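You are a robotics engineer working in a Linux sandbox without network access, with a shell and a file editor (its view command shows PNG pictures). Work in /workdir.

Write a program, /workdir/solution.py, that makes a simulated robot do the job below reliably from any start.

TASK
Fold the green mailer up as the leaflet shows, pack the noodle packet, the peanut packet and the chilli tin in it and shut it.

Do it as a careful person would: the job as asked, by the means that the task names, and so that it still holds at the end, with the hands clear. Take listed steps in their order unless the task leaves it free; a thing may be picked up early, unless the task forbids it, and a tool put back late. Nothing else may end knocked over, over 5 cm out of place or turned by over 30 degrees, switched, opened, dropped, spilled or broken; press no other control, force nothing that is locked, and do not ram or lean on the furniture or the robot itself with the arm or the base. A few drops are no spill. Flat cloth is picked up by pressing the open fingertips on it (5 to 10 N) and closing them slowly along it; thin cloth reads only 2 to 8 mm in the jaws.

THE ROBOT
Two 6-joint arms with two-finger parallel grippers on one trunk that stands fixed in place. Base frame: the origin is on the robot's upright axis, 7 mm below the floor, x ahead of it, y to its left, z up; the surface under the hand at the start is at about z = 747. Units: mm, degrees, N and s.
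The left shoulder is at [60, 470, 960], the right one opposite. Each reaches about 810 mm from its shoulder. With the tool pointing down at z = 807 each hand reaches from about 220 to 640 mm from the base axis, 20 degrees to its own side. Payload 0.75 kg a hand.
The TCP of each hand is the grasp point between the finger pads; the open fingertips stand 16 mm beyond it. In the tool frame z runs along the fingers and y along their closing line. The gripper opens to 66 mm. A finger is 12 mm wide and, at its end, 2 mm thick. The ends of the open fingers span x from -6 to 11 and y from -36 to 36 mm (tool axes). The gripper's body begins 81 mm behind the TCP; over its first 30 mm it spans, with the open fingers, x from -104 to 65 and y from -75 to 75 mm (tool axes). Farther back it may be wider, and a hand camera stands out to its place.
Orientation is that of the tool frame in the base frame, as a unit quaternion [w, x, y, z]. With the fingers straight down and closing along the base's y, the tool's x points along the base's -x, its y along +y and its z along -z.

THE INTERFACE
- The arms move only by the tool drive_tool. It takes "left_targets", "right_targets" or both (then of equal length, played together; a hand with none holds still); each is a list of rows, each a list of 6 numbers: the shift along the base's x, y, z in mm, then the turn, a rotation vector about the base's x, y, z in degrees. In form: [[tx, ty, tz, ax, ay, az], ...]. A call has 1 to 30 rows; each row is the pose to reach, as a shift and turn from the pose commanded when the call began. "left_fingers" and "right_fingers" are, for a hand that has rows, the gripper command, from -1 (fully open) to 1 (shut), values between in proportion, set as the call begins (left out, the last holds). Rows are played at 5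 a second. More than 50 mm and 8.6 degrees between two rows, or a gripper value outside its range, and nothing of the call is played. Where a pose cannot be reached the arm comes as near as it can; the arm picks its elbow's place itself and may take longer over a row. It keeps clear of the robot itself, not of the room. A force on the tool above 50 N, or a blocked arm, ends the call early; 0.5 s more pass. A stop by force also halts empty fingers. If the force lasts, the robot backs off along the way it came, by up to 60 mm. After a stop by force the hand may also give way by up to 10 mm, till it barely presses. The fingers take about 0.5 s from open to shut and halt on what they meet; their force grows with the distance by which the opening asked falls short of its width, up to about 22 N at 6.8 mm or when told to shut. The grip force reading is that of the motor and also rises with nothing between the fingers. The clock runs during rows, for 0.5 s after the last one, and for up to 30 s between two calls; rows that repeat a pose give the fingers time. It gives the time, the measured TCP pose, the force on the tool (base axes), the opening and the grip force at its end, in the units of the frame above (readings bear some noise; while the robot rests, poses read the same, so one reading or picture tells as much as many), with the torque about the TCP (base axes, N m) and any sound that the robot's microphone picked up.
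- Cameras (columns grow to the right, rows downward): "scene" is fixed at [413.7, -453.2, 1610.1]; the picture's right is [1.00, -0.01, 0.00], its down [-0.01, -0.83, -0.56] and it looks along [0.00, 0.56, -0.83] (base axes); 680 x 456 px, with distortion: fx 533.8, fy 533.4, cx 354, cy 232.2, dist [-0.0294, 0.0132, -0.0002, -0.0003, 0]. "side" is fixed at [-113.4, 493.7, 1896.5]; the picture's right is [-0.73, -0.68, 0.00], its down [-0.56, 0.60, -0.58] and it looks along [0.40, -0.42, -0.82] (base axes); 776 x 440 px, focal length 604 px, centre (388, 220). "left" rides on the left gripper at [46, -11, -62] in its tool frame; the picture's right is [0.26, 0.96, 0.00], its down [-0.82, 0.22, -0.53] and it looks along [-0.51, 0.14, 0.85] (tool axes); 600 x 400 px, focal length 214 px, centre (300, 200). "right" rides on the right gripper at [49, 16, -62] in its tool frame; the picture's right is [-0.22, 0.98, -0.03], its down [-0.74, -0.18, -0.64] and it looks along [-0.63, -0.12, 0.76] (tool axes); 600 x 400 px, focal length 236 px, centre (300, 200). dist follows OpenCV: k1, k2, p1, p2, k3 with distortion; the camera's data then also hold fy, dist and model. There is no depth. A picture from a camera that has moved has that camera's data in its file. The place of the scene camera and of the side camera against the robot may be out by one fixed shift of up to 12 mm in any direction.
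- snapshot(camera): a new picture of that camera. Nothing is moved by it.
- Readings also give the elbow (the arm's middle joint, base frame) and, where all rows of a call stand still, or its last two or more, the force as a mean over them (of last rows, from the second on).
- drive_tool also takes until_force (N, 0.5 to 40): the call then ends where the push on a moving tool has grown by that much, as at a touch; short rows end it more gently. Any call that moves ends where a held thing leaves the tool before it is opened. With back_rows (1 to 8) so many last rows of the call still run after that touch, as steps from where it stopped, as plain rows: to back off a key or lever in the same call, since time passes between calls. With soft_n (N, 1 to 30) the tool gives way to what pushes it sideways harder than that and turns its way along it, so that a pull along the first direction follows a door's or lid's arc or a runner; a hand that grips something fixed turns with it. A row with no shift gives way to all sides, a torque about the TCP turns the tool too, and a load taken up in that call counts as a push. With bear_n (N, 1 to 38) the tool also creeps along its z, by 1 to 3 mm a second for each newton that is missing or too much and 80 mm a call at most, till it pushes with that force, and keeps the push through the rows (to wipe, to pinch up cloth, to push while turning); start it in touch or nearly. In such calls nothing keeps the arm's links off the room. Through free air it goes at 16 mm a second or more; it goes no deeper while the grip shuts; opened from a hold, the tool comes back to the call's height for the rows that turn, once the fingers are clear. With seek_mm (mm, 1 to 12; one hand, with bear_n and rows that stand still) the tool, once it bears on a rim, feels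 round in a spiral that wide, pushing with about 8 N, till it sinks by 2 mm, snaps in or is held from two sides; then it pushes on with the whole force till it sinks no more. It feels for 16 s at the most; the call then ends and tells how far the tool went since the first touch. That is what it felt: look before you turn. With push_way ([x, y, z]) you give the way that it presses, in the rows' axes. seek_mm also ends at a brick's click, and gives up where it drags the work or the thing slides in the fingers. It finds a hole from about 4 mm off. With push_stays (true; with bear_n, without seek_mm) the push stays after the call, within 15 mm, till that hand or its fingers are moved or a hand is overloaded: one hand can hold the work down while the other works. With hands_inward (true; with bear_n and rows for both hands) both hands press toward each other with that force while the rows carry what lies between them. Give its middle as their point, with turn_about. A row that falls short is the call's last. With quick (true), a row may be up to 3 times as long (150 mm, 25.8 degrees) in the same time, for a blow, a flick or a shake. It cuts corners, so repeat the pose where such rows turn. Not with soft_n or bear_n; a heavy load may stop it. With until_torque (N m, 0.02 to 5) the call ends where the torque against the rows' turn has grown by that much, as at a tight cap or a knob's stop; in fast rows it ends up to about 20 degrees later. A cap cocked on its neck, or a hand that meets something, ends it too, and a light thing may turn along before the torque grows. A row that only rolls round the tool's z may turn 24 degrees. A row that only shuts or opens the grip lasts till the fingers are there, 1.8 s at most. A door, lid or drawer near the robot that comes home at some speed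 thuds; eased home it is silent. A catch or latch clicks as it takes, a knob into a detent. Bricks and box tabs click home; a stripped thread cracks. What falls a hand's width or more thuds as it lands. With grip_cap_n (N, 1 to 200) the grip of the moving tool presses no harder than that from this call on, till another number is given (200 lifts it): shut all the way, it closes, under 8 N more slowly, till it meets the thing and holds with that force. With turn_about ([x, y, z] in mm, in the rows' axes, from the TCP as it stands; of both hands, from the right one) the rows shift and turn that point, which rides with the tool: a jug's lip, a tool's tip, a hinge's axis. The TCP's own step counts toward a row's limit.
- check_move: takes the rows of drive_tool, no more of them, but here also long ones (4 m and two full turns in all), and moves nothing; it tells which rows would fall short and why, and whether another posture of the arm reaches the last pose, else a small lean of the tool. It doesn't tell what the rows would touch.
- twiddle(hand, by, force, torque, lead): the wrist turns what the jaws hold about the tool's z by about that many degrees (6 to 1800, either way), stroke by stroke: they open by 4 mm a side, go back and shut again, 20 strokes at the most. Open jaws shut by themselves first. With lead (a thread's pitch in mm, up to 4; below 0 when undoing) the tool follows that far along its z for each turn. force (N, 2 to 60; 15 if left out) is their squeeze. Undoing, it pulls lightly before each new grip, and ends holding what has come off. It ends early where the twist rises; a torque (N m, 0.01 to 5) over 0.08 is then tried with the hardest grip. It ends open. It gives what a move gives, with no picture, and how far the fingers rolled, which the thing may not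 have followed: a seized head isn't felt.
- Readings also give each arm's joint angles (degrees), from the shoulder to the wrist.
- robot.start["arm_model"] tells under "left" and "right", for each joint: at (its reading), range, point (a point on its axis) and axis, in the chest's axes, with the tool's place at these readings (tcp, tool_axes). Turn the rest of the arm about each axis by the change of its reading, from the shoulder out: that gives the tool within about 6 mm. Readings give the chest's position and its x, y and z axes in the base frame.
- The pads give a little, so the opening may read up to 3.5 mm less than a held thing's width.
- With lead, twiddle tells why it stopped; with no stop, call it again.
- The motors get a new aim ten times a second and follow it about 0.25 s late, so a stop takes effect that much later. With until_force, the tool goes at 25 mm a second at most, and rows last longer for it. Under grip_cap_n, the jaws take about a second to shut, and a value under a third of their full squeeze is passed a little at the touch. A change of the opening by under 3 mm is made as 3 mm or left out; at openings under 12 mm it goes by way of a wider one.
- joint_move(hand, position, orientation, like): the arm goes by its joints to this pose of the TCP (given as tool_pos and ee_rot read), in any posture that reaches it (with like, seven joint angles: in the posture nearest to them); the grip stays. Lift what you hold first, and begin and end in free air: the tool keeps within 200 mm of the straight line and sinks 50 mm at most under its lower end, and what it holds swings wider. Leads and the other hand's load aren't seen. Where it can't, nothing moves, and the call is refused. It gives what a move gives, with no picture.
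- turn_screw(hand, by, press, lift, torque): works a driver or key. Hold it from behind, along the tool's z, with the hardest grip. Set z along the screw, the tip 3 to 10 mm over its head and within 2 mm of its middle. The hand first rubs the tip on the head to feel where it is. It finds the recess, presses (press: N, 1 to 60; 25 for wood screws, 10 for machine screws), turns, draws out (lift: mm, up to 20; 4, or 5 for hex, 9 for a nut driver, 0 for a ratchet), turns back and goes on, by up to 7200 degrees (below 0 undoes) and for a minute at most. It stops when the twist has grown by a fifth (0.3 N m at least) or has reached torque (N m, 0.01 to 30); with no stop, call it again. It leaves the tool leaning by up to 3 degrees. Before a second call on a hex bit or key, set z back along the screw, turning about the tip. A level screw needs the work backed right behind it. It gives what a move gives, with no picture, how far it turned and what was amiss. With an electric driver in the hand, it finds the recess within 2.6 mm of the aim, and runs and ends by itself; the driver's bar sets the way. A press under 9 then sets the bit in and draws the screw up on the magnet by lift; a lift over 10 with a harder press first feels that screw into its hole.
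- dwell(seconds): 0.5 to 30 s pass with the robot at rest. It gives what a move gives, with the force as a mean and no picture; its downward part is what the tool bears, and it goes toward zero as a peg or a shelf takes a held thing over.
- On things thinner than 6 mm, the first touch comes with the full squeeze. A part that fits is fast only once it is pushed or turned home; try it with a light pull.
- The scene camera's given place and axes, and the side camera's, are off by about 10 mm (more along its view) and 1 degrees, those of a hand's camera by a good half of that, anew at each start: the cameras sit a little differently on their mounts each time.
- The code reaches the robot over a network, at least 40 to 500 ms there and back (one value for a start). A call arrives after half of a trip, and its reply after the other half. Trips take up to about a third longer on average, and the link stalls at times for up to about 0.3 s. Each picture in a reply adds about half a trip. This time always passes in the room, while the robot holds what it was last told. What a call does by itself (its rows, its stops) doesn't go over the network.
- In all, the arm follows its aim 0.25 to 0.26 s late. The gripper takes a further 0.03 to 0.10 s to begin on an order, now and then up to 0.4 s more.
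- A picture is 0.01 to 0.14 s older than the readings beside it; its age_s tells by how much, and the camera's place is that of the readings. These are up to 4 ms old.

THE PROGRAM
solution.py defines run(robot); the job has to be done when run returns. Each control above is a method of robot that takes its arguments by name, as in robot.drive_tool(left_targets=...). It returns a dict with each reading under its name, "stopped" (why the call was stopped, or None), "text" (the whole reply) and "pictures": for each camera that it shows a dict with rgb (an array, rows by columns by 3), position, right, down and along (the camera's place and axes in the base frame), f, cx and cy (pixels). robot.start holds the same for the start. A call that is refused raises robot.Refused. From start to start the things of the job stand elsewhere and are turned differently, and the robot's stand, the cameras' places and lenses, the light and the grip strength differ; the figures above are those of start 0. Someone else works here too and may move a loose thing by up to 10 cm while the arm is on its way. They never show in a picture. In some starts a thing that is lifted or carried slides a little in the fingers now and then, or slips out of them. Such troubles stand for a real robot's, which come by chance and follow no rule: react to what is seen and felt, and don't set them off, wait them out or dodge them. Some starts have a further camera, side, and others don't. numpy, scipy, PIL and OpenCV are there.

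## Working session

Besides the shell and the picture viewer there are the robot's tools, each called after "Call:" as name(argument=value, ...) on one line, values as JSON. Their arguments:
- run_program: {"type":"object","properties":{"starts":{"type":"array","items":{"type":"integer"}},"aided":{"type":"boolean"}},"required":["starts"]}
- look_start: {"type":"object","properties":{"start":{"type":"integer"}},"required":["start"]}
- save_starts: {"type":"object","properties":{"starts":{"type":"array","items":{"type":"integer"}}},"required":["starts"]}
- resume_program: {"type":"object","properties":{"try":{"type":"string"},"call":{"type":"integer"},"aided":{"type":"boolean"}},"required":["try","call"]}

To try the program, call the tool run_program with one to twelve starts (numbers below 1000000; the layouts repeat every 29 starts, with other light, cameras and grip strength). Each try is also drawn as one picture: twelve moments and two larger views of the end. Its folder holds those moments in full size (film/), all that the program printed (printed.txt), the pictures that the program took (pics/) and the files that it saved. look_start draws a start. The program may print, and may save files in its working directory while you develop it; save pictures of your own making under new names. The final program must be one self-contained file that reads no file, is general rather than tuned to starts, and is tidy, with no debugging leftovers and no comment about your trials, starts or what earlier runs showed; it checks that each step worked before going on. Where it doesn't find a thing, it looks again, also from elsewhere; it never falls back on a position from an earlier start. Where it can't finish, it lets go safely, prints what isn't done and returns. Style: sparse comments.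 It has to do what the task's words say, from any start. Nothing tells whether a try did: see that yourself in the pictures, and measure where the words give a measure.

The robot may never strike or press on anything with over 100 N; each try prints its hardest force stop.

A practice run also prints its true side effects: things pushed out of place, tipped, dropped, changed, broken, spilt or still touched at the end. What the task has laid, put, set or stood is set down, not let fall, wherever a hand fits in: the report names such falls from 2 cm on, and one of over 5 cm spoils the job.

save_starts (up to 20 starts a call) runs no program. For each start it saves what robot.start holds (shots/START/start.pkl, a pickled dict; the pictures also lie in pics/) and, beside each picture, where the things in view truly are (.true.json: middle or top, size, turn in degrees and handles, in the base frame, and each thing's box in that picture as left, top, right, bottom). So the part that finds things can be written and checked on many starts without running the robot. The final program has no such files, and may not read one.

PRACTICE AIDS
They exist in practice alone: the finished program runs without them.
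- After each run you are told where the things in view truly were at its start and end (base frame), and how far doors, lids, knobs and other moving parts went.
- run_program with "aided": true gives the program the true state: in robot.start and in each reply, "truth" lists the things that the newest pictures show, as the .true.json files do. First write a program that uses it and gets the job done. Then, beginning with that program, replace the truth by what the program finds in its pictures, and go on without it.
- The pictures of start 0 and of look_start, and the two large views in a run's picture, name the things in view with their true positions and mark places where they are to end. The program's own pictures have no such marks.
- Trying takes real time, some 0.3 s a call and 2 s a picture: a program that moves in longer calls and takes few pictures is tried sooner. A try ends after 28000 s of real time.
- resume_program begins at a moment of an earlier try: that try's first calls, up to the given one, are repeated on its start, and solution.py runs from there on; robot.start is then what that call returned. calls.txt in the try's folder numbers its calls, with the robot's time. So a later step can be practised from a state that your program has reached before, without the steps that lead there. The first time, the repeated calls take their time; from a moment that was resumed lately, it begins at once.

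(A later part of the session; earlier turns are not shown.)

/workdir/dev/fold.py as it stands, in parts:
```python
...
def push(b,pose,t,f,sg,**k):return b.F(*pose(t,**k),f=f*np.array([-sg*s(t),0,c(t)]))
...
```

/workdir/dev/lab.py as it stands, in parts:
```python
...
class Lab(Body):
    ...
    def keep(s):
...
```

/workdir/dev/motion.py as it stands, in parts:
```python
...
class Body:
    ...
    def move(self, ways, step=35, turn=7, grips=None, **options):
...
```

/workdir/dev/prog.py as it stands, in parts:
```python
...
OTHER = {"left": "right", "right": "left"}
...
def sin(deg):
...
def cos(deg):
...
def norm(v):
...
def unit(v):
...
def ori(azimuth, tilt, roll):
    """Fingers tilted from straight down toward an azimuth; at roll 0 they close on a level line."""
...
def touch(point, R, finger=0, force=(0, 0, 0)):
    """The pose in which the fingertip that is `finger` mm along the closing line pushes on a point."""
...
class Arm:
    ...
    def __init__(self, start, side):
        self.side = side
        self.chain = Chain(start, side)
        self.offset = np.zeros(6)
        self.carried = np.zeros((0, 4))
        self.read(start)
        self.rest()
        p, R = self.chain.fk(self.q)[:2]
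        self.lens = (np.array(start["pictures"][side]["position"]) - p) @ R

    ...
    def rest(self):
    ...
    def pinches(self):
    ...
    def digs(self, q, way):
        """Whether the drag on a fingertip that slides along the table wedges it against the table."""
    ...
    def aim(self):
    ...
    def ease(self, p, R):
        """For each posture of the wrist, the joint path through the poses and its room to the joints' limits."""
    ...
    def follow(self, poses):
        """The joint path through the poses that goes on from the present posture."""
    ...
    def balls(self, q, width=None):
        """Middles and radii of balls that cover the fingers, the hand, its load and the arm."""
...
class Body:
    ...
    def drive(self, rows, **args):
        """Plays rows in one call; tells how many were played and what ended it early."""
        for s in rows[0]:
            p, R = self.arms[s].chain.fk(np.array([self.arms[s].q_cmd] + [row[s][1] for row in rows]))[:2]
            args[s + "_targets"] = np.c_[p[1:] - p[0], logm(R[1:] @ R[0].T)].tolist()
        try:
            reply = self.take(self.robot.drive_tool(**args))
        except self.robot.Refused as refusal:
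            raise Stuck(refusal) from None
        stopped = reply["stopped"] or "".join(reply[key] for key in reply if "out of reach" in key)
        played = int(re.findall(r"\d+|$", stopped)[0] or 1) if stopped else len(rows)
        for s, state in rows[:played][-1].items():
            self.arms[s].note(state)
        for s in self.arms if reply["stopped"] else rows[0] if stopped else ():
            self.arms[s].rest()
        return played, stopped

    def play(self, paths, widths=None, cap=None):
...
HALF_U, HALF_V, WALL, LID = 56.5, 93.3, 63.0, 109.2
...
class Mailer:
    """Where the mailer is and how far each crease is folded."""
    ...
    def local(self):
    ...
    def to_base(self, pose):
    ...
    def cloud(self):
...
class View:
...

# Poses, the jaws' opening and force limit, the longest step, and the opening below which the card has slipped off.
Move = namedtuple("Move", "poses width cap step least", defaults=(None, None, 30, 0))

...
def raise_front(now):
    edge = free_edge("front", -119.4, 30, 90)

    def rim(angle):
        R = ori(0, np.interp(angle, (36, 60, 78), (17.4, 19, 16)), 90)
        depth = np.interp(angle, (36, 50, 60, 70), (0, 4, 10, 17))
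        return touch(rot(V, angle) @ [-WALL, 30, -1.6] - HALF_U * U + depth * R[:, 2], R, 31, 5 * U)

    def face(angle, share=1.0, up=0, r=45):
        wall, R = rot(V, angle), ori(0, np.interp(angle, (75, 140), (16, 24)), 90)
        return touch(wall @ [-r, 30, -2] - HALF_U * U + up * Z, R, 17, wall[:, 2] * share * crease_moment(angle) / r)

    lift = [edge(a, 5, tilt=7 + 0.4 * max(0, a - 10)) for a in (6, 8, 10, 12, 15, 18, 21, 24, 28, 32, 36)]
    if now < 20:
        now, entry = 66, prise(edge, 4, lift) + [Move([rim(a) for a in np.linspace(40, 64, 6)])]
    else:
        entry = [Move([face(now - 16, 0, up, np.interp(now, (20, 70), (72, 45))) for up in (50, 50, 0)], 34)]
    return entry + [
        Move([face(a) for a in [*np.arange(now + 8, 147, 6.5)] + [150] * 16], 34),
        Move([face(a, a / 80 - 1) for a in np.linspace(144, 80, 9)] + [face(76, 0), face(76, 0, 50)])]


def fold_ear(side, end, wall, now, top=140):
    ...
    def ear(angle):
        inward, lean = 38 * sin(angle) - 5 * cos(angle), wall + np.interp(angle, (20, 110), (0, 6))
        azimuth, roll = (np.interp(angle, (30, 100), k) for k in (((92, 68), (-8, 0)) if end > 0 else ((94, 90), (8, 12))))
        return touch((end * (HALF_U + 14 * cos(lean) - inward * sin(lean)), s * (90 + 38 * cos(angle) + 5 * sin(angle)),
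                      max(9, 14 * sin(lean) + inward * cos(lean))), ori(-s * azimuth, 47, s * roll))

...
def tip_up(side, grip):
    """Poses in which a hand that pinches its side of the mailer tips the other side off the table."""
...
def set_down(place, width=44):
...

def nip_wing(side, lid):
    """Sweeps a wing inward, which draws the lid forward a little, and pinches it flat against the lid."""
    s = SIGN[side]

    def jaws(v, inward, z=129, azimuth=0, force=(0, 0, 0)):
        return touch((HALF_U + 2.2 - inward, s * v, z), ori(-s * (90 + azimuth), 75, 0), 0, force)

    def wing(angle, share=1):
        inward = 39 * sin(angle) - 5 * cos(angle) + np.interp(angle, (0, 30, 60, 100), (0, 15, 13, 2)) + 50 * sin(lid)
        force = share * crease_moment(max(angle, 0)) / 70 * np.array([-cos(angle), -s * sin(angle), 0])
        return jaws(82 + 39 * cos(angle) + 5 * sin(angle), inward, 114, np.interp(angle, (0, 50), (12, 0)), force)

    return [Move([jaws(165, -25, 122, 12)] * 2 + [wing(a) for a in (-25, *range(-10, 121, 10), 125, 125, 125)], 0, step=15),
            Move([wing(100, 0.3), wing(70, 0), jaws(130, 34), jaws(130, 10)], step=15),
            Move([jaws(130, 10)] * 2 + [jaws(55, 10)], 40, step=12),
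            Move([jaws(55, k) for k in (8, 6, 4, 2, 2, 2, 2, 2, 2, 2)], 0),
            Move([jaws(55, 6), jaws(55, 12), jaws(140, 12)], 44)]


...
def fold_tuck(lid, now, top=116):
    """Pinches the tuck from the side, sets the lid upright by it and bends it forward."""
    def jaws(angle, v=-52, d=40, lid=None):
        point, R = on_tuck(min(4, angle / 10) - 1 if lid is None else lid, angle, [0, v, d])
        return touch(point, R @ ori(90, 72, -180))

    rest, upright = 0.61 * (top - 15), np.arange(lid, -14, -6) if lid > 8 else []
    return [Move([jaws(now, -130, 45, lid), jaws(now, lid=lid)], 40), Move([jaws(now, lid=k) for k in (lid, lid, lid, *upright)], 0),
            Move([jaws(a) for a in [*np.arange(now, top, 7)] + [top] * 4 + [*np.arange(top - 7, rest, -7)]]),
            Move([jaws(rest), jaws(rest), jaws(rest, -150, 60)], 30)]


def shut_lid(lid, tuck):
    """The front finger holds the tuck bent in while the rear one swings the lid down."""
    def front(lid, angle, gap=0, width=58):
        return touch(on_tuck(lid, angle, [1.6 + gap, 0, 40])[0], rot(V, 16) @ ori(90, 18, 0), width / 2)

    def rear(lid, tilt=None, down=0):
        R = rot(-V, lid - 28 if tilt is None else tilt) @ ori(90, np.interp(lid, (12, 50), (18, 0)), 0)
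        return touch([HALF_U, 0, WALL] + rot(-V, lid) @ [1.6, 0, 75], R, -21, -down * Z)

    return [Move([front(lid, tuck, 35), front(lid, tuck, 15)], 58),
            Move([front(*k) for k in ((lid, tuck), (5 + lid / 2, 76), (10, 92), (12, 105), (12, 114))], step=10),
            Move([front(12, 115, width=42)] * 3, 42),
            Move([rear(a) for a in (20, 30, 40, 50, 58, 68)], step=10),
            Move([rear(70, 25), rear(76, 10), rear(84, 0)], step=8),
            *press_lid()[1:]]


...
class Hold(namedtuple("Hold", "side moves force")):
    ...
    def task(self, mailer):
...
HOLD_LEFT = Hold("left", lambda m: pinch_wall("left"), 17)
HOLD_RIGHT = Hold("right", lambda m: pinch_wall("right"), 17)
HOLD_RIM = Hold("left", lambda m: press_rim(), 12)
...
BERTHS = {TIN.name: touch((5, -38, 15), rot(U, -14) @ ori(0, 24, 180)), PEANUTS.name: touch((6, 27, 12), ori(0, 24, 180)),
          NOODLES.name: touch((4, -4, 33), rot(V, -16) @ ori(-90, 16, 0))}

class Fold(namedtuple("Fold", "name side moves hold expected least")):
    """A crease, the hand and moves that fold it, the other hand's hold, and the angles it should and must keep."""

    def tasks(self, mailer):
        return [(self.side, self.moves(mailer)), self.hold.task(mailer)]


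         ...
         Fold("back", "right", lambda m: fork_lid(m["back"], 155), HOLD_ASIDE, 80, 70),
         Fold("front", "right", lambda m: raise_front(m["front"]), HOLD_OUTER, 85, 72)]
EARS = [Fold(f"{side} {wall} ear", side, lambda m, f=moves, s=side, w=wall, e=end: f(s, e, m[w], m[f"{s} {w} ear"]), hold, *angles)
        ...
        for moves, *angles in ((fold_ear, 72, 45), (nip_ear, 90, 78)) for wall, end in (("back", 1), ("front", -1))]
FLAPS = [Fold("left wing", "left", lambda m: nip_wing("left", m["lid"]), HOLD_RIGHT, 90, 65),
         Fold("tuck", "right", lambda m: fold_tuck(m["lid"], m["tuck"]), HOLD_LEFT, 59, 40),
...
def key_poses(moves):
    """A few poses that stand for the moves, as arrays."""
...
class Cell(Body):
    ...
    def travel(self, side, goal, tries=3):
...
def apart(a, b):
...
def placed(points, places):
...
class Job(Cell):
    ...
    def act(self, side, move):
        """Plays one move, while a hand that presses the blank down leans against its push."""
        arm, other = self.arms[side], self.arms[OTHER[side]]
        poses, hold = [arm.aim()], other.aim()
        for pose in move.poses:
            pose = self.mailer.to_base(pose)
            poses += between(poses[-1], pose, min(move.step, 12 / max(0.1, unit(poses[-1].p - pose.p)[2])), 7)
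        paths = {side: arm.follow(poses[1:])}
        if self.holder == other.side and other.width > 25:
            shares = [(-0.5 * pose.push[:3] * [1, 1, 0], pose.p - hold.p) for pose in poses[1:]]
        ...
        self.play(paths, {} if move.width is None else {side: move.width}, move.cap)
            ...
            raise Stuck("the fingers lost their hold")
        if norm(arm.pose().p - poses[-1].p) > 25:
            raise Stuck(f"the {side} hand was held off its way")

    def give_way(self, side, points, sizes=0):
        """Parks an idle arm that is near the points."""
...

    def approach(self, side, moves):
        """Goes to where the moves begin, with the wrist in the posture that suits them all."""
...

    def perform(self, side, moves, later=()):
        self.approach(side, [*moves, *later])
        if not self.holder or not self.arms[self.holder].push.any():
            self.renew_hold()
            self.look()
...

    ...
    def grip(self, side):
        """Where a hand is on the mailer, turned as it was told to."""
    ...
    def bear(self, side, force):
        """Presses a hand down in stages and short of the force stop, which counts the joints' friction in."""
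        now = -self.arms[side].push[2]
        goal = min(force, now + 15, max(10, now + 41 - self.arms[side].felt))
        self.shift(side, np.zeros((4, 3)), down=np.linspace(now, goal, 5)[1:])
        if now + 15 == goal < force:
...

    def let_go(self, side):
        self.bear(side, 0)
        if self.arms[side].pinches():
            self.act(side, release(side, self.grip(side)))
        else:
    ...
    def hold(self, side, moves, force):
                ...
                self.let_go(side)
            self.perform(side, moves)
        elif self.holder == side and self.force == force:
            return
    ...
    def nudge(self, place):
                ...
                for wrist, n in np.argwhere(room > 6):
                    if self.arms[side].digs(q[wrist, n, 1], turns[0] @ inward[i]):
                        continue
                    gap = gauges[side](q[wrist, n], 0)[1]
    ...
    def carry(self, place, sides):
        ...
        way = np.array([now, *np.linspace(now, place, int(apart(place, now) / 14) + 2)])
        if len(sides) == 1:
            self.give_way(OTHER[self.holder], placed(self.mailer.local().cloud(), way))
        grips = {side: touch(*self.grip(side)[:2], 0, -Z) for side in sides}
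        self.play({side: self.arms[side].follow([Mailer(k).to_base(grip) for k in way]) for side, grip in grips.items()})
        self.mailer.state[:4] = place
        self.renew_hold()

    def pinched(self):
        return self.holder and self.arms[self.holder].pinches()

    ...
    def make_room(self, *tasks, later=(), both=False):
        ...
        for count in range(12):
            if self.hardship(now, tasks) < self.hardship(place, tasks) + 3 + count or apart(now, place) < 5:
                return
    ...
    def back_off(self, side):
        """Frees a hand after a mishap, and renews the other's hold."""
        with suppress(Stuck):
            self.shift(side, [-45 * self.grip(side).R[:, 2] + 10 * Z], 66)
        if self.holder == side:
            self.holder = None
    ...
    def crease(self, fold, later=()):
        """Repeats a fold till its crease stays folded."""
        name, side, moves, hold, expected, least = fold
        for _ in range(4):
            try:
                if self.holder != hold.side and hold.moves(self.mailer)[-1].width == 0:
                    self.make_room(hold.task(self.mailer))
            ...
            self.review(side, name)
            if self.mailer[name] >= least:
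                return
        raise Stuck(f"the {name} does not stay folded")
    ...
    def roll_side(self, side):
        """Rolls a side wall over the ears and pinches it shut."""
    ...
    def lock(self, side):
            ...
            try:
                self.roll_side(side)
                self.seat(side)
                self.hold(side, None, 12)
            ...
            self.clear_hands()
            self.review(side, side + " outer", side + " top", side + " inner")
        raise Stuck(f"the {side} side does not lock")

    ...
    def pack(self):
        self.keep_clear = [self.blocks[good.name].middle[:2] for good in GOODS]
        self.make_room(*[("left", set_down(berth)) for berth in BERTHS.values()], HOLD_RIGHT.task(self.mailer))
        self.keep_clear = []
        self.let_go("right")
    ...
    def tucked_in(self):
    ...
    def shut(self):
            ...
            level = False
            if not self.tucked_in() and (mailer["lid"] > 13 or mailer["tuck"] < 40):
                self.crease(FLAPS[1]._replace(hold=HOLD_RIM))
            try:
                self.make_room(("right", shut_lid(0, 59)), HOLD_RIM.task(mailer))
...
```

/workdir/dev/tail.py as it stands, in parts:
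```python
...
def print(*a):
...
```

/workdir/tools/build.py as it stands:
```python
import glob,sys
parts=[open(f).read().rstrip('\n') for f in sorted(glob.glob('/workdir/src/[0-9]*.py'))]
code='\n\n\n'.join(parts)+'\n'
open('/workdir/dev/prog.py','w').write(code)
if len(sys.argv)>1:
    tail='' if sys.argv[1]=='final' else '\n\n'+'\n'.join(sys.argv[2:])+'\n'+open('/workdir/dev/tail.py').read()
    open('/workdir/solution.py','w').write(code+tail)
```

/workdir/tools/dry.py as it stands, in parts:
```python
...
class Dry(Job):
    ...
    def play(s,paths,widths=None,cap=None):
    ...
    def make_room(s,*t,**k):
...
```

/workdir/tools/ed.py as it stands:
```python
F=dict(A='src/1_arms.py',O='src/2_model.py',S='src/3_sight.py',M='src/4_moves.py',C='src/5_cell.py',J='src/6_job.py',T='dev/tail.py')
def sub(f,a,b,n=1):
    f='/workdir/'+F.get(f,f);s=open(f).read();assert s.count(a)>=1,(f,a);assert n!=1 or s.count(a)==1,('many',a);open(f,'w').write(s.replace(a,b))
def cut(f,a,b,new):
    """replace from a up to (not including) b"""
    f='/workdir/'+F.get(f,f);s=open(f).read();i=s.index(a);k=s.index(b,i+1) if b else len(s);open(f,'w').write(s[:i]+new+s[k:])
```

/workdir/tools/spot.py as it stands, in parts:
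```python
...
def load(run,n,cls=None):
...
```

```bash
cd /workdir && cat > /tmp/a.py <<'E'
import sys;sys.path[:0]=['/workdir/tools']
from spot import *
for d in sorted(glob.glob('runs/140_*')):
    r=d.split('/')[1];marks=pickle.load(open(d+'/marks.pkl','rb'))[1]
    o=[]
    for k in (2,3,4,5,6):
        if k in marks:
            j=load(r,marks[k][0]);o.append('%d: R%.0f/%.0f L%.0f/%.0f lid%.0f/%.0f'%(k,j.mailer['right wing'],j.A['right wing'],j.mailer['left wing'],j.A['left wing'],j.mailer['lid'],j.A['lid']))
    print(r,'  '.join(o))
E
python3 /tmp/a.py; sed -n '/^def locate/,/^def find_leaflet/p' src/3_sight.py | head -60
```

```text
140_start0 2: R20/14 L-0/0 lid-0/-0  3: R20/14 L-0/0 lid-0/1  4: R20/14 L-0/0 lid-0/-0  5: R20/14 L-0/0 lid-0/-0  6: R20/86 L-0/0 lid-1/-1
140_start1 2: R24/19 L-0/-0 lid-0/-7  3: R24/17 L-0/-0 lid-0/-6  4: R24/17 L-0/-0 lid-0/-7  5: R24/17 L-0/-0 lid-0/-7  6: R24/21 L-0/-0 lid-6/-7
140_start10 2: R21/17 L0/0 lid-0/-3  3: R21/15 L0/0 lid-0/-2  4: R21/15 L0/-0 lid-0/-3  5: R21/15 L0/-0 lid-0/-3  6: R21/84 L0/-0 lid-3/-3
140_start11 2: R15/6 L-0/0 lid0/-0  3: R15/6 L-0/0 lid0/1  4: R15/6 L-0/0 lid0/-0  5: R15/6 L-0/0 lid0/-0  6: R15/6 L-0/0 lid2/-0
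140_start12 2: R30/-1 L0/0 lid-0/-0  3: R30/-1 L0/0 lid-0/1  4: R30/-1 L0/0 lid-0/-0  5: R30/-1 L0/0 lid-0/-0  6: R30/-1 L0/0 lid2/-0
140_start13 2: R20/15 L0/0 lid0/-22  3: R20/14 L0/0 lid0/-6  4: R20/15 L0/0 lid0/-7  5: R20/14 L0/0 lid0/-8  6: R20/14 L0/0 lid-6/-8
140_start15 2: R18/10 L0/0 lid0/-1  3: R18/10 L0/0 lid0/-0  4: R18/10 L0/0 lid0/-1  5: R18/10 L0/0 lid0/-1  6: R18/10 L0/0 lid2/-1
140_start2 2: R31/-4 L0/0 lid0/-0  3: R31/-4 L0/0 lid0/1
140_start22 
140_start3 2: R19/9 L0/-0 lid-0/-0  3: R19/9 L0/-0 lid-0/-0  4: R19/9 L0/-0 lid-0/-0  5: R19/9 L0/-0 lid-0/-0  6: R19/9 L0/-0 lid3/-0
140_start5 2: R25/3 L0/0 lid-0/-0  3: R25/3 L0/0 lid-0/-0  4: R25/3 L0/0 lid-0/0
140_start7 2: R27/17 L0/0 lid-0/-5  3: R27/17 L0/0 lid-0/-4  4: R27/17 L0/0 lid-0/-5  5: R27/17 L0/0 lid-0/-5  6: R27/83 L0/0 lid-6/-5
def locate(views, mailer, creases, rng=None):
    """The mailer as the views show it, the share of its outline that agrees, and the doubt in its place.

    The named creases may have any angle. With a random generator the search reaches far.
    """
    named = [STATE.index(name) for name in creases]
    springy = ["lid"] if mailer["right top"] > 10 else [k for k in ("front", "back") if mailer[k] > 10 > mailer["left top"]]
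    walls = [STATE.index(name) for name in springy]
    steps, price = np.zeros((2, len(STATE)))
    for keys, step, cost in (([0, 1], 48, 0.06), (3, 16, 0.2), (walls, 12, 0.5), (named, 24, 0.04)):
        steps[keys], price[keys] = step, cost

    def score(state):
        frames = Mailer(state).frames()
        return sum(view.cover(*frames) for view in views) - np.abs(state - mailer.state) @ price

    state = mailer.state
    if rng:
        state = breed(lambda states: [-score(s) for s in states], state, Mailer([70, 70, 0, 15]).state, rng)
    state = climb(score, climb(score, state, Mailer(steps[:4]).state, 4), steps, 4)
    for k in named:
        other = max((np.r_[state[:k], angle, state[k + 1:]] for angle in range(-75, 121, 15)), key=score)
        if score(other) > score(state) + 3:
            state = climb(score, other, steps, 4)
    seen = Mailer(state)
    if score(state) < score(np.r_[mailer.state[:4], state[4:]]) + 5 * len(views):
        seen.state[:4] = mailer.state[:4]
    spread = np.r_[5, 5, 0.3, 3, np.where(np.abs(state[4:]) < 3, 0.7, 2.5)]
    spread[walls + named] = 8
    doubt = fit(views, seen, spread, (8, 5, 3, 3))[1]
    good, bad = np.sum([view.agreement(*seen.frames()) for view in views], 0)
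    seen.state = np.where(steps > 0, seen.state, mailer.state)
    return seen, good / (good + bad + 10), np.max(doubt[[0, 1, 3]] / [1, 1, 0.6])


def level_grid(low, high, cell):
    return np.stack(np.meshgrid(*(np.arange(a, b, cell) for a, b in zip(low, high))), -1)


def stamp(parts, yaw, cell):
    """A picture of (weight, outline) parts, turned about its middle."""
    half = int(max(norm(outline).max() for _, outline in parts) / cell) + 3
    image = np.zeros((2 * half + 1, 2 * half + 1), np.float32)
    for weight, outline in parts:
        corners = outline @ rot(Z, yaw)[:2, :2].T / cell + half
        cv2.fillPoly(image, [np.round(8 * corners).astype(np.int32)], weight, shift=3)
    return image


def match(layers, shapes, yaws, low, high, cell):
    """Finds where level shapes (height, weight, outline) best cover the (view, map) layers: x, y, yaw and score."""
    grid = level_grid(low, high, cell)
    maps = {z: np.mean([sample(layer, view.project(np.insert(grid, 2, z, 2))) for view, layer in layers], 0)
            for z in {shape[0] for shape in shapes}}
    best = (0, 0, 0, -np.inf)
    for yaw in yaws:
        kernels = {z: stamp([shape[1:] for shape in shapes if shape[0] == z], yaw, cell) for z in maps}
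        score = sum(cv2.filter2D(maps[z], -1, kernels[z], borderType=cv2.BORDER_CONSTANT) for z in maps)
        score /= sum(kernel.clip(0).sum() for kernel in kernels.values())
        if score.max() > best[3]:
```

```bash
cd /workdir && python3 tools/log.py 140_start12 500 999 1 | cut -c1-125 | head -70
```

```text
140_start12 500 look (371,-67,748,-10) Rwing:96/95
500 STEP 8 shutting the lid
515 go3 r(31,-1,187) e(4,-1,13) L(1,4,-5) w46 tuck=61
516 r(36,1,160) e(-2,1,3) L(0,0,-2) w58 tuck=57
517 r(31,1,145) e(3,1,5) L(-1,0,-3) w58 tuck=50
518 !  stopped in row 3 (right hand): the held thing left the tool; the commanded pose is now the measured one M=363,-66,747,
520 r(-24,-1,85) e(5,-1,6) L(1,6,-4) w41 lid=59 tuck=15
521 r(-36,0,81) e(3,0,8) L(1,4,-9) w42 lid=75 tuck=-70
522 r(-42,1,62) e(-3,1,-2) L(0,-2,-10) w41 lid=92 tuck=-86
523 r(-44,-1,159) e(-2,-2,-3) L(-1,-3,5) w40 lid=50 tuck=-32
527 look (366,-65,748,-13) d(-5,2,0,-3) lid:50/50 tuck:99/-32
527 CREASE tuck
527 PLACE (375,-64,748,-4)
539 ! refused
542 r(-43,-58,105) e(5,-6,6) L(5,23,-7) w39 lid=44 Rwing=127
543 r(33,-50,175) e(-3,2,4) L(0,-3,-5) w0 lid=5 Rwing=97
544 r(12,-51,188) e(-1,1,3) L(-1,-4,-8) w0 back=89 lid=23 Rwing=95
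545 r(-5,-148,201) e(-2,2,3) L(1,-1,-13) w30 lid=25
550 look (367,-64,748,-13) tuck:-23/-32
553 r(90,-51,208) e(-2,1,2) L(1,0,-2) w2 lid=-3 tuck=-28
555 r(16,-55,186) e(3,-3,1) L(2,8,-3) w2 M=375,-74,749,-6,1 lid=14 tuck=57
556 r(-2,-149,199) e(1,1,1) L(-2,-3,2) w30 M=375,-74,747,-6,0 lid=17 tuck=45
560 look (378,-72,748,-6) d(11,-9,0,7) tuck:55/45
574 r(28,2,143) e(0,2,3) L(-3,-4,0) w58 lid=36
576 r(-26,1,84) e(2,1,5) L(2,4,-5) w42 back=91 lid=86 tuck=39
577 r(-40,0,74) e(-1,0,2) L(0,-1,1) w42 lid=82 tuck=36
578 r(-38,2,67) e(1,2,2) L(-1,-2,-13) w42 lid=87 tuck=17
579 r(-37,1,166) e(1,-1,-1) L(0,1,-1) w42 lid=50 tuck=33
583 look (379,-72,748,-6) lid:49/50 tuck:34/33
583 CREASE tuck
587 r(61,-53,206) e(-2,-1,-1) L(1,2,-2) w2 back=89 lid=-8 tuck=31
589 r(15,-54,184) e(2,-2,-1) L(0,1,-1) w2 M=388,-72,750,2,1 lid=15 tuck=55
590 r(-3,-149,198) e(1,1,0) L(-1,-2,1) w30 M=388,-72,747,2,0 tuck=48
594 look (392,-71,748,2) d(13,1,0,7) tuck:59/48
594 PLACE (376,-81,748,-3)
608 r(37,1,152) e(9,1,13) L(-5,-4,-4) w60 lid=-6 tuck=99
609 r(21,-1,136) e(0,-1,-5) L(-2,-2,5) w43 M=345,-71,753,2,1 lid=-23 tuck=134
610 !  stopped in row 6 (right hand): the held thing left the tool; the commanded pose is now the measured one M=347,-74,747,
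611 r(-23,0,83) e(6,0,4) L(-4,-3,-1) w41 back=91 lid=35 tuck=126
612 r(-26,-1,84) e(13,-1,11) L(-5,-1,-7) w42 M=327,-75,747,1,0 lid=1
614 r(-24,-2,178) e(1,-3,-6) L(-3,-3,5) w41 M=333,-74,820,2,9 lid=-17 tuck=117
615 go1 r(-18,-89,251) e(1,-2,-2) L(-1,0,1) w41 M=337,-143,897,-14,6
624 PRINT STUCK step 8: the mailer does not look as it should
629 go1 l(-38,512,213) e(0,-1,1) L(-1,0,-0) w0 M=343,-414,852,-90,11 peanut=339,-125,908,-7,6 chilli=337,-194,904,-76,6
629 PRINT marks 0:0 1:52 2:121 3:169 4:270 5:321 6:360 7:435 8:500 sim 953 real 1855
```

```bash
cd /workdir && python3 tools/log.py 140_start12 560 610 2 | cut -c1-125 | grep -v "^58[0-9]"; cat > /tmp/a.py <<'E'
import sys;sys.path[:0]=['/workdir/tools']
from spot import *
for n in (514,570,606):
    j=load('140_start12',n);print(n,[(k,round(j.mailer[k]),round(j.A[k])) for k in ('lid','tuck','back')])
for d in sorted(glob.glob('runs/140_*')):
    r=d.split('/')[1];marks=pickle.load(open(d+'/marks.pkl','rb'))[1]
    if 8 in marks:
        j=load(r,marks[8][0]);print(r,marks[8][0],[(k,round(j.mailer[k]),round(j.A[k])) for k in ('lid','tuck','back')])
E
python3 /tmp/a.py; python3 tools/log.py 140_start3 0 999 2 | sed -n '/STEP 8/,$p' | cut -c1-100 | head -30
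```

```text
140_start12 560 look (378,-72,748,-6) d(11,-9,0,7) tuck:55/45
561 l(19,101,40) e(-1,-1,0) L(2,-2,-3) w0
562 l(18,101,64) e(0,1,-1) L(-1,1,0) w0
563 go1 l(30,132,105) e(2,1,-0) L(-1,0,1) w0
566 look (379,-72,748,-6)
567 l(28,91,66) e(0,0,2) L(1,-1,2) w0
568 l(28,93,64) e(0,2,-2) L(0,-1,-16) w0
571 look (379,-72,748,-6)
572 go1 r(29,-1,208) e(0,-1,-0) L(-2,-2,2) w30
573 r(22,1,188) e(0,1,-1) L(-1,-1,1) w58
574 r(28,2,143) e(0,2,3) L(-3,-4,0) w58 lid=36
575 r(24,-1,140) e(2,-1,-1) L(-1,-1,3) w42
576 r(-26,1,84) e(2,1,5) L(2,4,-5) w42 back=91 lid=86 tuck=39
577 r(-40,0,74) e(-1,0,2) L(0,-1,1) w42 lid=82 tuck=36
578 r(-38,2,67) e(1,2,2) L(-1,-2,-13) w42 lid=87 tuck=17
579 r(-37,1,166) e(1,-1,-1) L(0,1,-1) w42 lid=50 tuck=33
590 r(-3,-149,198) e(1,1,0) L(-1,-2,1) w30 M=388,-72,747,2,0 tuck=48
591 go1 r(-102,-204,210) e(0,1,1) L(-1,-2,-1) w30
594 look (392,-71,748,2) d(13,1,0,7) tuck:59/48
594 PLACE (376,-81,748,-3)
595 l(20,97,37) e(-1,-1,-1) L(0,1,0) w0
596 l(21,98,61) e(1,1,-1) L(0,-1,-1) w0
597 go1 l(29,131,104) e(1,0,-0) L(-2,3,1) w0
600 look (392,-71,748,1)
601 l(29,92,66) e(1,1,2) L(-2,3,1) w0
602 l(29,94,64) e(1,2,-2) L(2,-3,-16) w0
605 look (392,-71,748,2)
606 go1 r(6,-1,196) e(0,-1,-0) L(2,2,-0) w30
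607 r(3,0,178) e(0,0,1) L(0,0,-0) w58
608 r(37,1,152) e(9,1,13) L(-5,-4,-4) w60 lid=-6 tuck=99
609 r(21,-1,136) e(0,-1,-5) L(-2,-2,5) w43 M=345,-71,753,2,1 lid=-23 tuck=134
610 !  stopped in row 6 (right hand): the held thing left the tool; the commanded pose is now the measured one M=347,-74,747,
514 [('lid', 2, -1), ('tuck', 120, 57), ('back', 89, 90)]
570 [('lid', 18, 17), ('tuck', 55, 45), ('back', 89, 89)]
606 [('lid', 24, 15), ('tuck', 59, 48), ('back', 89, 89)]
140_start0 592 [('lid', 5, 3), ('tuck', 56, 50), ('back', 89, 89)]
140_start1 466 [('lid', 0, 0), ('tuck', 56, 57), ('back', 89, 90)]
140_start10 483 [('lid', 4, 4), ('tuck', 55, 50), ('back', 89, 89)]
140_start11 503 [('lid', 1, 0), ('tuck', 54, 57), ('back', 89, 89)]
140_start12 500 [('lid', -1, -1), ('tuck', 120, 57), ('back', 89, 90)]
140_start15 524 [('lid', 1, -1), ('tuck', 54, 57), ('back', 89, 89)]
140_start3 471 [('lid', 1, -1), ('tuck', 52, 57), ('back', 89, 90)]
140_start7 508 [('lid', 4, 4), ('tuck', 53, 50), ('back', 89, 89)]
471 STEP 8 shutting the lid
472 l(1,89,45) e(0,0,0) L(2,-2,-2) w9
473 l(-41,119,115) e(1,-1,0) L(1,-1,-1) w28 Ltop=77
475 go2 l(27,132,105) e(-1,1,0) L(-1,1,1) w28
478 look (371,-69,749,-10)
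479 l(28,92,66) e(0,1,1) L(1,-1,-1) w0
480 l(28,92,65) e(0,0,-1) L(-1,1,-15) w0
483 look (371,-69,749,-10)
484 go1 r(73,0,217) e(-1,0,-0) L(1,2,0) w44
485 r(61,1,201) e(0,1,-0) L(-2,-3,1) w58
486 r(26,2,144) e(-2,2,4) L(2,3,-6) w58 lid=10 tuck=110
487 r(23,1,142) e(2,1,1) L(-2,-3,3) w42 back=91 tuck=119
488 r(-30,1,82) e(-1,1,2) L(1,1,-0) w41 lid=65 tuck=115
489 r(-39,2,76) e(0,2,4) L(-2,-4,1) w43 lid=80 tuck=98
490 r(-40,1,62) e(-1,1,-3) L(-2,-5,-8) w43 lid=91 tuck=88
491 r(-39,1,160) e(1,-1,-2) L(-1,-1,1) w43
492 go1 r(-60,-139,288) e(0,0,1) L(2,3,-3) w43
495 look (371,-69,749,-10) lid:91/91 tuck:85/88
496 go1 r(35,-371,212) e(1,0,1) L(-1,0,-1) w43
497 l(28,93,64) e(1,0,1) L(1,-1,-2) w0
498 l(28,92,88) e(0,0,-1) L(0,1,-0) w0
499 go1 l(-120,495,212) e(0,0,1) L(1,0,-1) w0
499 PRINT marks 0:0 1:48 2:124 3:152 4:248 5:295 6:332 7:409 8:471 9:495 sim 865 real 1588
```

```bash
cd /workdir && cat > /tmp/e.py <<'E'
import sys;sys.path[:0]=['/workdir/tools']
from ed import *
# moves
sub('M','''# Poses, the jaws' opening and force limit, the longest step, and the opening below which the card has slipped off.
Move = namedtuple("Move", "poses width cap step least", defaults=(None, None, 30, 0))''',
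'''# Poses, the jaws' opening and force limit, the longest step, the opening below which the card has slipped off,
# and how far the hand may end from its aim.
Move = namedtuple("Move", "poses width cap step least slack", defaults=(None, None, 30, 0, 25))''')
sub('M','(36, 50, 60, 70), (0, 4, 10, 17)','(36, 50, 60, 70), (0, 1, 6, 13)')
sub('M','[*np.arange(now + 8, 147, 6.5)] + [150] * 16]','[*np.arange(now + 8, 144, 6.5)] + [147] * 16]')
sub('M','np.linspace(144, 80, 9)','np.linspace(141, 80, 9)')
sub('M','38 * sin(angle) - 5 * cos(angle), wall + np.interp','38 * sin(angle) - 5 * cos(angle), min(wall, 77) + np.interp')
sub('M','''def nip_wing(side, lid):''','''def flatten_wing():
    """Bends the prised-up wing back, out of the way of the side wall."""
    def jaws(angle, d=25):
        return touch((HALF_U + 6 - d * sin(angle), -82 - d * cos(angle), 129), ori(90 - angle, 75, 0))
    return [Move([jaws(5, 95), jaws(5, 95), jaws(5)], 60, step=20), Move([jaws(5)] * 4, 0, least=0.8),
            Move([jaws(a) for a in (-20, -32, -32, -32, -8)]), Move([jaws(-8), jaws(-8), jaws(-8, 95)], 44)]


def nip_wing(side, lid):''')
sub('M','np.arange(lid, -14, -6) if lid > 8 else []','[*np.arange(lid, -8 - 0.55 * lid, -6), -10] if lid > 8 else []')
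sub('M','''    return [Move([jaws(now, -130, 45, lid), jaws(now, lid=lid)], 40), Move([jaws(now, lid=k) for k in (lid, lid, lid, *upright)], 0),
''','''    return [Move([jaws(now, -130, 45, lid), jaws(now, lid=lid)], 40),
            Move([jaws(now, lid=k) for k in (lid, lid, lid, lid, *upright)], 0, least=0.8),
''')
sub('M','front(lid, tuck, 15)], 58),','front(lid, tuck, 15)], 58, slack=9),')
sub('M','(12, 114))], step=10),','(12, 114))], step=10, slack=13),')
sub('M','''"name side moves hold expected least")):
    """A crease, the hand and moves that fold it, the other hand's hold, and the angles it should and must keep."""''',
'''"name side moves hold expected enough")):
    """A crease, the hand and moves that fold it, the other hand's hold, and the angles it should and must keep."""''')
sub('M','''FLAPS = [''','''FLAT_WING = Fold("right wing", "right", lambda m: flatten_wing(), HOLD_LEFT, -8, 6)
FLAPS = [''')
sub('M','HOLD_OUTER, 85, 72)]','HOLD_OUTER, 83, 72)]')
# arms
sub('A','''        self.carried = np.zeros((0, 4))
''','''        self.carried = np.zeros((0, 4))
        self.overloads = 0
''')
sub('A','''            self.arms[s].rest()
        return played, stopped''','''            self.arms[s].rest()
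            self.arms[s].overloads += f"{s} hand): the force" in stopped
        return played, stopped''')
# job
sub('J','poses[-1].p) > 25:','poses[-1].p) > move.slack:')
cut('J','    def approach(','        if not self.holder or not','''    def approach(self, side, moves, later=()):
        """Goes to where the moves begin, with the wrist in the posture that suits them and what comes later."""
        arm = self.arms[side]
        (_, room), (q, ahead) = (arm.ease(*self.mailer.to_base(key_poses(k))[:2]) for k in (moves, [*moves, *later]))
        q = q[np.argmax(np.minimum(room, 12) + np.minimum(ahead, 22) / 2 - norm(q[:, 0] - arm.q) / 100)]
        self.give_way(OTHER[side], *arm.balls(q))
        self.travel(side, q[0])

    def perform(self, side, moves, later=()):
        self.approach(side, moves, later)
''')
sub('J','''        now = -self.arms[side].push[2]
        goal = min(force, now + 15, max(10, now + 41 - self.arms[side].felt))
''','''        arm, now = self.arms[side], -self.arms[side].push[2]
        goal = min(force * 0.8 ** arm.overloads, now + 15, max(10, now + 39 - arm.felt))
''')
sub('J','''        self.bear(side, 0)
        if self.arms[side].pinches():''','''        self.bear(side, 0)
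        self.arms[side].overloads = 0
        if self.arms[side].pinches():''')
sub('J','''            self.perform(side, moves)
        elif''','''            self.perform(side, moves, [Move(tip_up(side, moves[-1].poses[-1]))] * (moves[-1].width == 0))
        elif''')
sub('J','''                    if self.arms[side].digs(q[wrist, n, 1], turns[0] @ inward[i]):
''','''                    if any(map(self.arms[side].digs, q[wrist, n, 1:], unit(np.diff(way[1:-3], axis=0)))):
''')
sub('J','''        if len(sides) == 1:
            self.give_way(OTHER[self.holder], placed(self.mailer.local().cloud(), way))
        grips = {side: touch(*self.grip(side)[:2], 0, -Z) for side in sides}
        self.play({side: self.arms[side].follow([Mailer(k).to_base(grip) for k in way]) for side, grip in grips.items()})
''','''        grips = {side: touch(*self.grip(side)[:2], 0, -Z) for side in sides}
        paths = {side: self.arms[side].follow([Mailer(k).to_base(grip) for k in way]) for side, grip in grips.items()}
        if len(sides) == 1:
            self.give_way(OTHER[self.holder], placed(self.mailer.local().cloud(), way))
            self.give_way(OTHER[self.holder], *self.arms[self.holder].balls(np.array(paths[self.holder])[:, 0]))
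        self.play(paths)
''')
sub('J','apart(now, place) < 5:','apart(now, place) < 5 + count:')
sub('J','''        name, side, moves, hold, expected, least = fold
        for _ in range(4):
            try:
''','''        name, side, moves, hold, expected, enough = fold
        for _ in range(6):
            most = max(self.mailer[name], expected) + 8
            try:
''')
sub('J','''            if self.mailer[name] >= least:
''','''            self.mailer[name] = min(self.mailer[name], most)
            if (self.mailer[name] - enough) * (expected - enough) >= 0:
''')
sub('J','''            try:
                self.roll_side(side)''','''            try:
                if side == FLAT_WING.side and FLAT_WING.enough < self.mailer[FLAT_WING.name] < 40:
                    self.crease(FLAT_WING)
                self.roll_side(side)''')
sub('J','''side + " top", side + " inner")
        raise''','''side + " top", side + " inner", side + " wing")
        raise''')
sub('J','''        self.make_room(*[("left", set_down(berth)) for berth in BERTHS.values()], HOLD_RIGHT.task(self.mailer))
''','''        with suppress(Stuck):
            self.make_room(*[("left", set_down(berth)) for berth in BERTHS.values()], HOLD_RIGHT.task(self.mailer))
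''')
sub('J','''            if not self.tucked_in() and (mailer["lid"] > 13 or mailer["tuck"] < 40):
                self.crease(FLAPS[1]._replace(hold=HOLD_RIM))
''','''            for _ in range(2):
                if not self.tucked_in() and (mailer["lid"] > 13 or mailer["tuck"] < 45):
                    self.crease(FLAPS[1]._replace(hold=HOLD_RIM if mailer["lid"] > 20 else HOLD_LEFT))
''')
E
python3 /tmp/e.py && python3 tools/build.py && time python3 tools/dry.py 4 5 6 8 9 13 14 16 22 23
```

```text
4 / 3.1>263,-221,-13(1:plat-0) 10>297,-232,-7 10>303,-242,-3 / 10>381,-239,7 / 10>364,-235,8 10>319,-271,3(0:j13) 10>393,-240,7 10>303,-292,18 10>342,-257,0 / 10>312,-227,0 20>330,-140,-14 / 10>338,-140,-18 10>352,-137,-12 / 10>364,-126,-34(0:j13 2:j13) / 10>375,-128,-31 10>377,-113,-3 / / | 793s 115h cpu84
5 / 2>325,-218,5 / 10>384,-231,13 / 10>343,-250,5 10>395,-237,6 10>365,-255,32 10>386,-233,12 / 10>316,-218,1 20>321,-133,-3 / 10>337,-123,-16 10>354,-123,-14 / 10>366,-108,-28 / 10>376,-107,-4 / / | 705s 97h cpu55
6 / / 10>399,-133,-2 / 10>420,-175,15 / 10>366,-106,4 / 10>378,-102,-1 / 10>362,-64,-12 / / / | 668s 104h cpu54
8 / 2.1>361,-260,-1(1:j1-3 card:boar4) 10>381,-255,5(1:j1-3 card:boar4) 10>390,-264,4 / 10>457,-253,17(1:j11 card:boar4) / 4>414,-265,18 10>407,-261,16 10>388,-256,7(0:j1-2 0:nood-3 card:boar4) 10>387,-258,5(0:j11) 10>436,-260,43 10>413,-259,12 / 10>389,-257,1(0:j1-8 card:boar4) 20>405,-139,-14(0:j13 0:nood4) / / 10>544,29,-17 / 10>542,36,14 10>546,13,-15 / 10>454,-163,-7(1:j12) / | 899s 152h cpu104
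9 / / 10>386,-171,-3 / 10>420,-178,15 / 10>331,-129,-10 / 10>345,-126,-15 10>352,-126,-13 / 10>365,-59,-14 / / / | 694s 117h cpu52
13 / 1.1>355,-202,-11 10>370,-195,3 / 10>425,-192,9 / 10>375,-228,8 10>416,-191,14 10>412,-222,20 / 10>384,-186,8 20>363,-113,-5 / / 10>394,-70,-26 / 10>373,-68,-7 / / | 751s 124h cpu69
14 / / 10>387,-164,-1 / 10>423,-172,13 / 10>355,-112,2 / 10>362,-103,-7 / 10>373,-56,-11 / / / | 651s 99h cpu42
16 / 2>325,-212,8 10>381,-219,4 / / 10>317,-242,11 10>390,-218,5 10>321,-241,21 10>365,-234,6 / 10>323,-213,2 20>325,-125,-1 / 10>346,-115,-13 / 10>367,-90,-20 / 10>372,-86,-5 / / | 741s 124h cpu67
22 / 1.1>254,-159,-27(card:boar2) 10>302,-197,-6 / 10>380,-189,3 / 10>330,-215,19 10>440,-180,24 10>405,-204,35 10>413,-198,19 / 10>356,-200,14 20>332,-117,-0 / 10>347,-102,-11 / 10>382,-65,-26 / 10>365,-64,-8 / / | 730s 106h cpu70
23 / 1>356,-197,-7 / 10>405,-193,8 / 10>361,-231,21 10>394,-204,6 10>389,-221,34 10>406,-202,17 / 10>392,-177,17 20>361,-108,0 / 10>371,-104,-4 / 10>375,-96,-33 / 10>360,-71,-8 / / | 725s 120h cpu67
real	6m5.506s
user	10m54.576s
sys	0m5.749s
```

```bash
cd /workdir && python3 tools/build.py dev && tail -c 300 solution.py && grep -c "RESUME=" solution.py; df -h /workdir | tail -1; du -sh runs
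```

```text
c()); _print(_tb.format_exc()[-500:])
    if 'LAST' not in globals() and 'TRY' not in globals():
        try: job.clear_hands()
        except Exception: _log.write(_tb.format_exc())
    print(f"marks {' '.join(f'{k}:{v[0]}' for k, v in marks.items())} sim {job.t:.0f} real {_time.time() - t0:.0f}")
0
/dev/vda        252G  7.5G   74G  10% /
5.9G	runs
```

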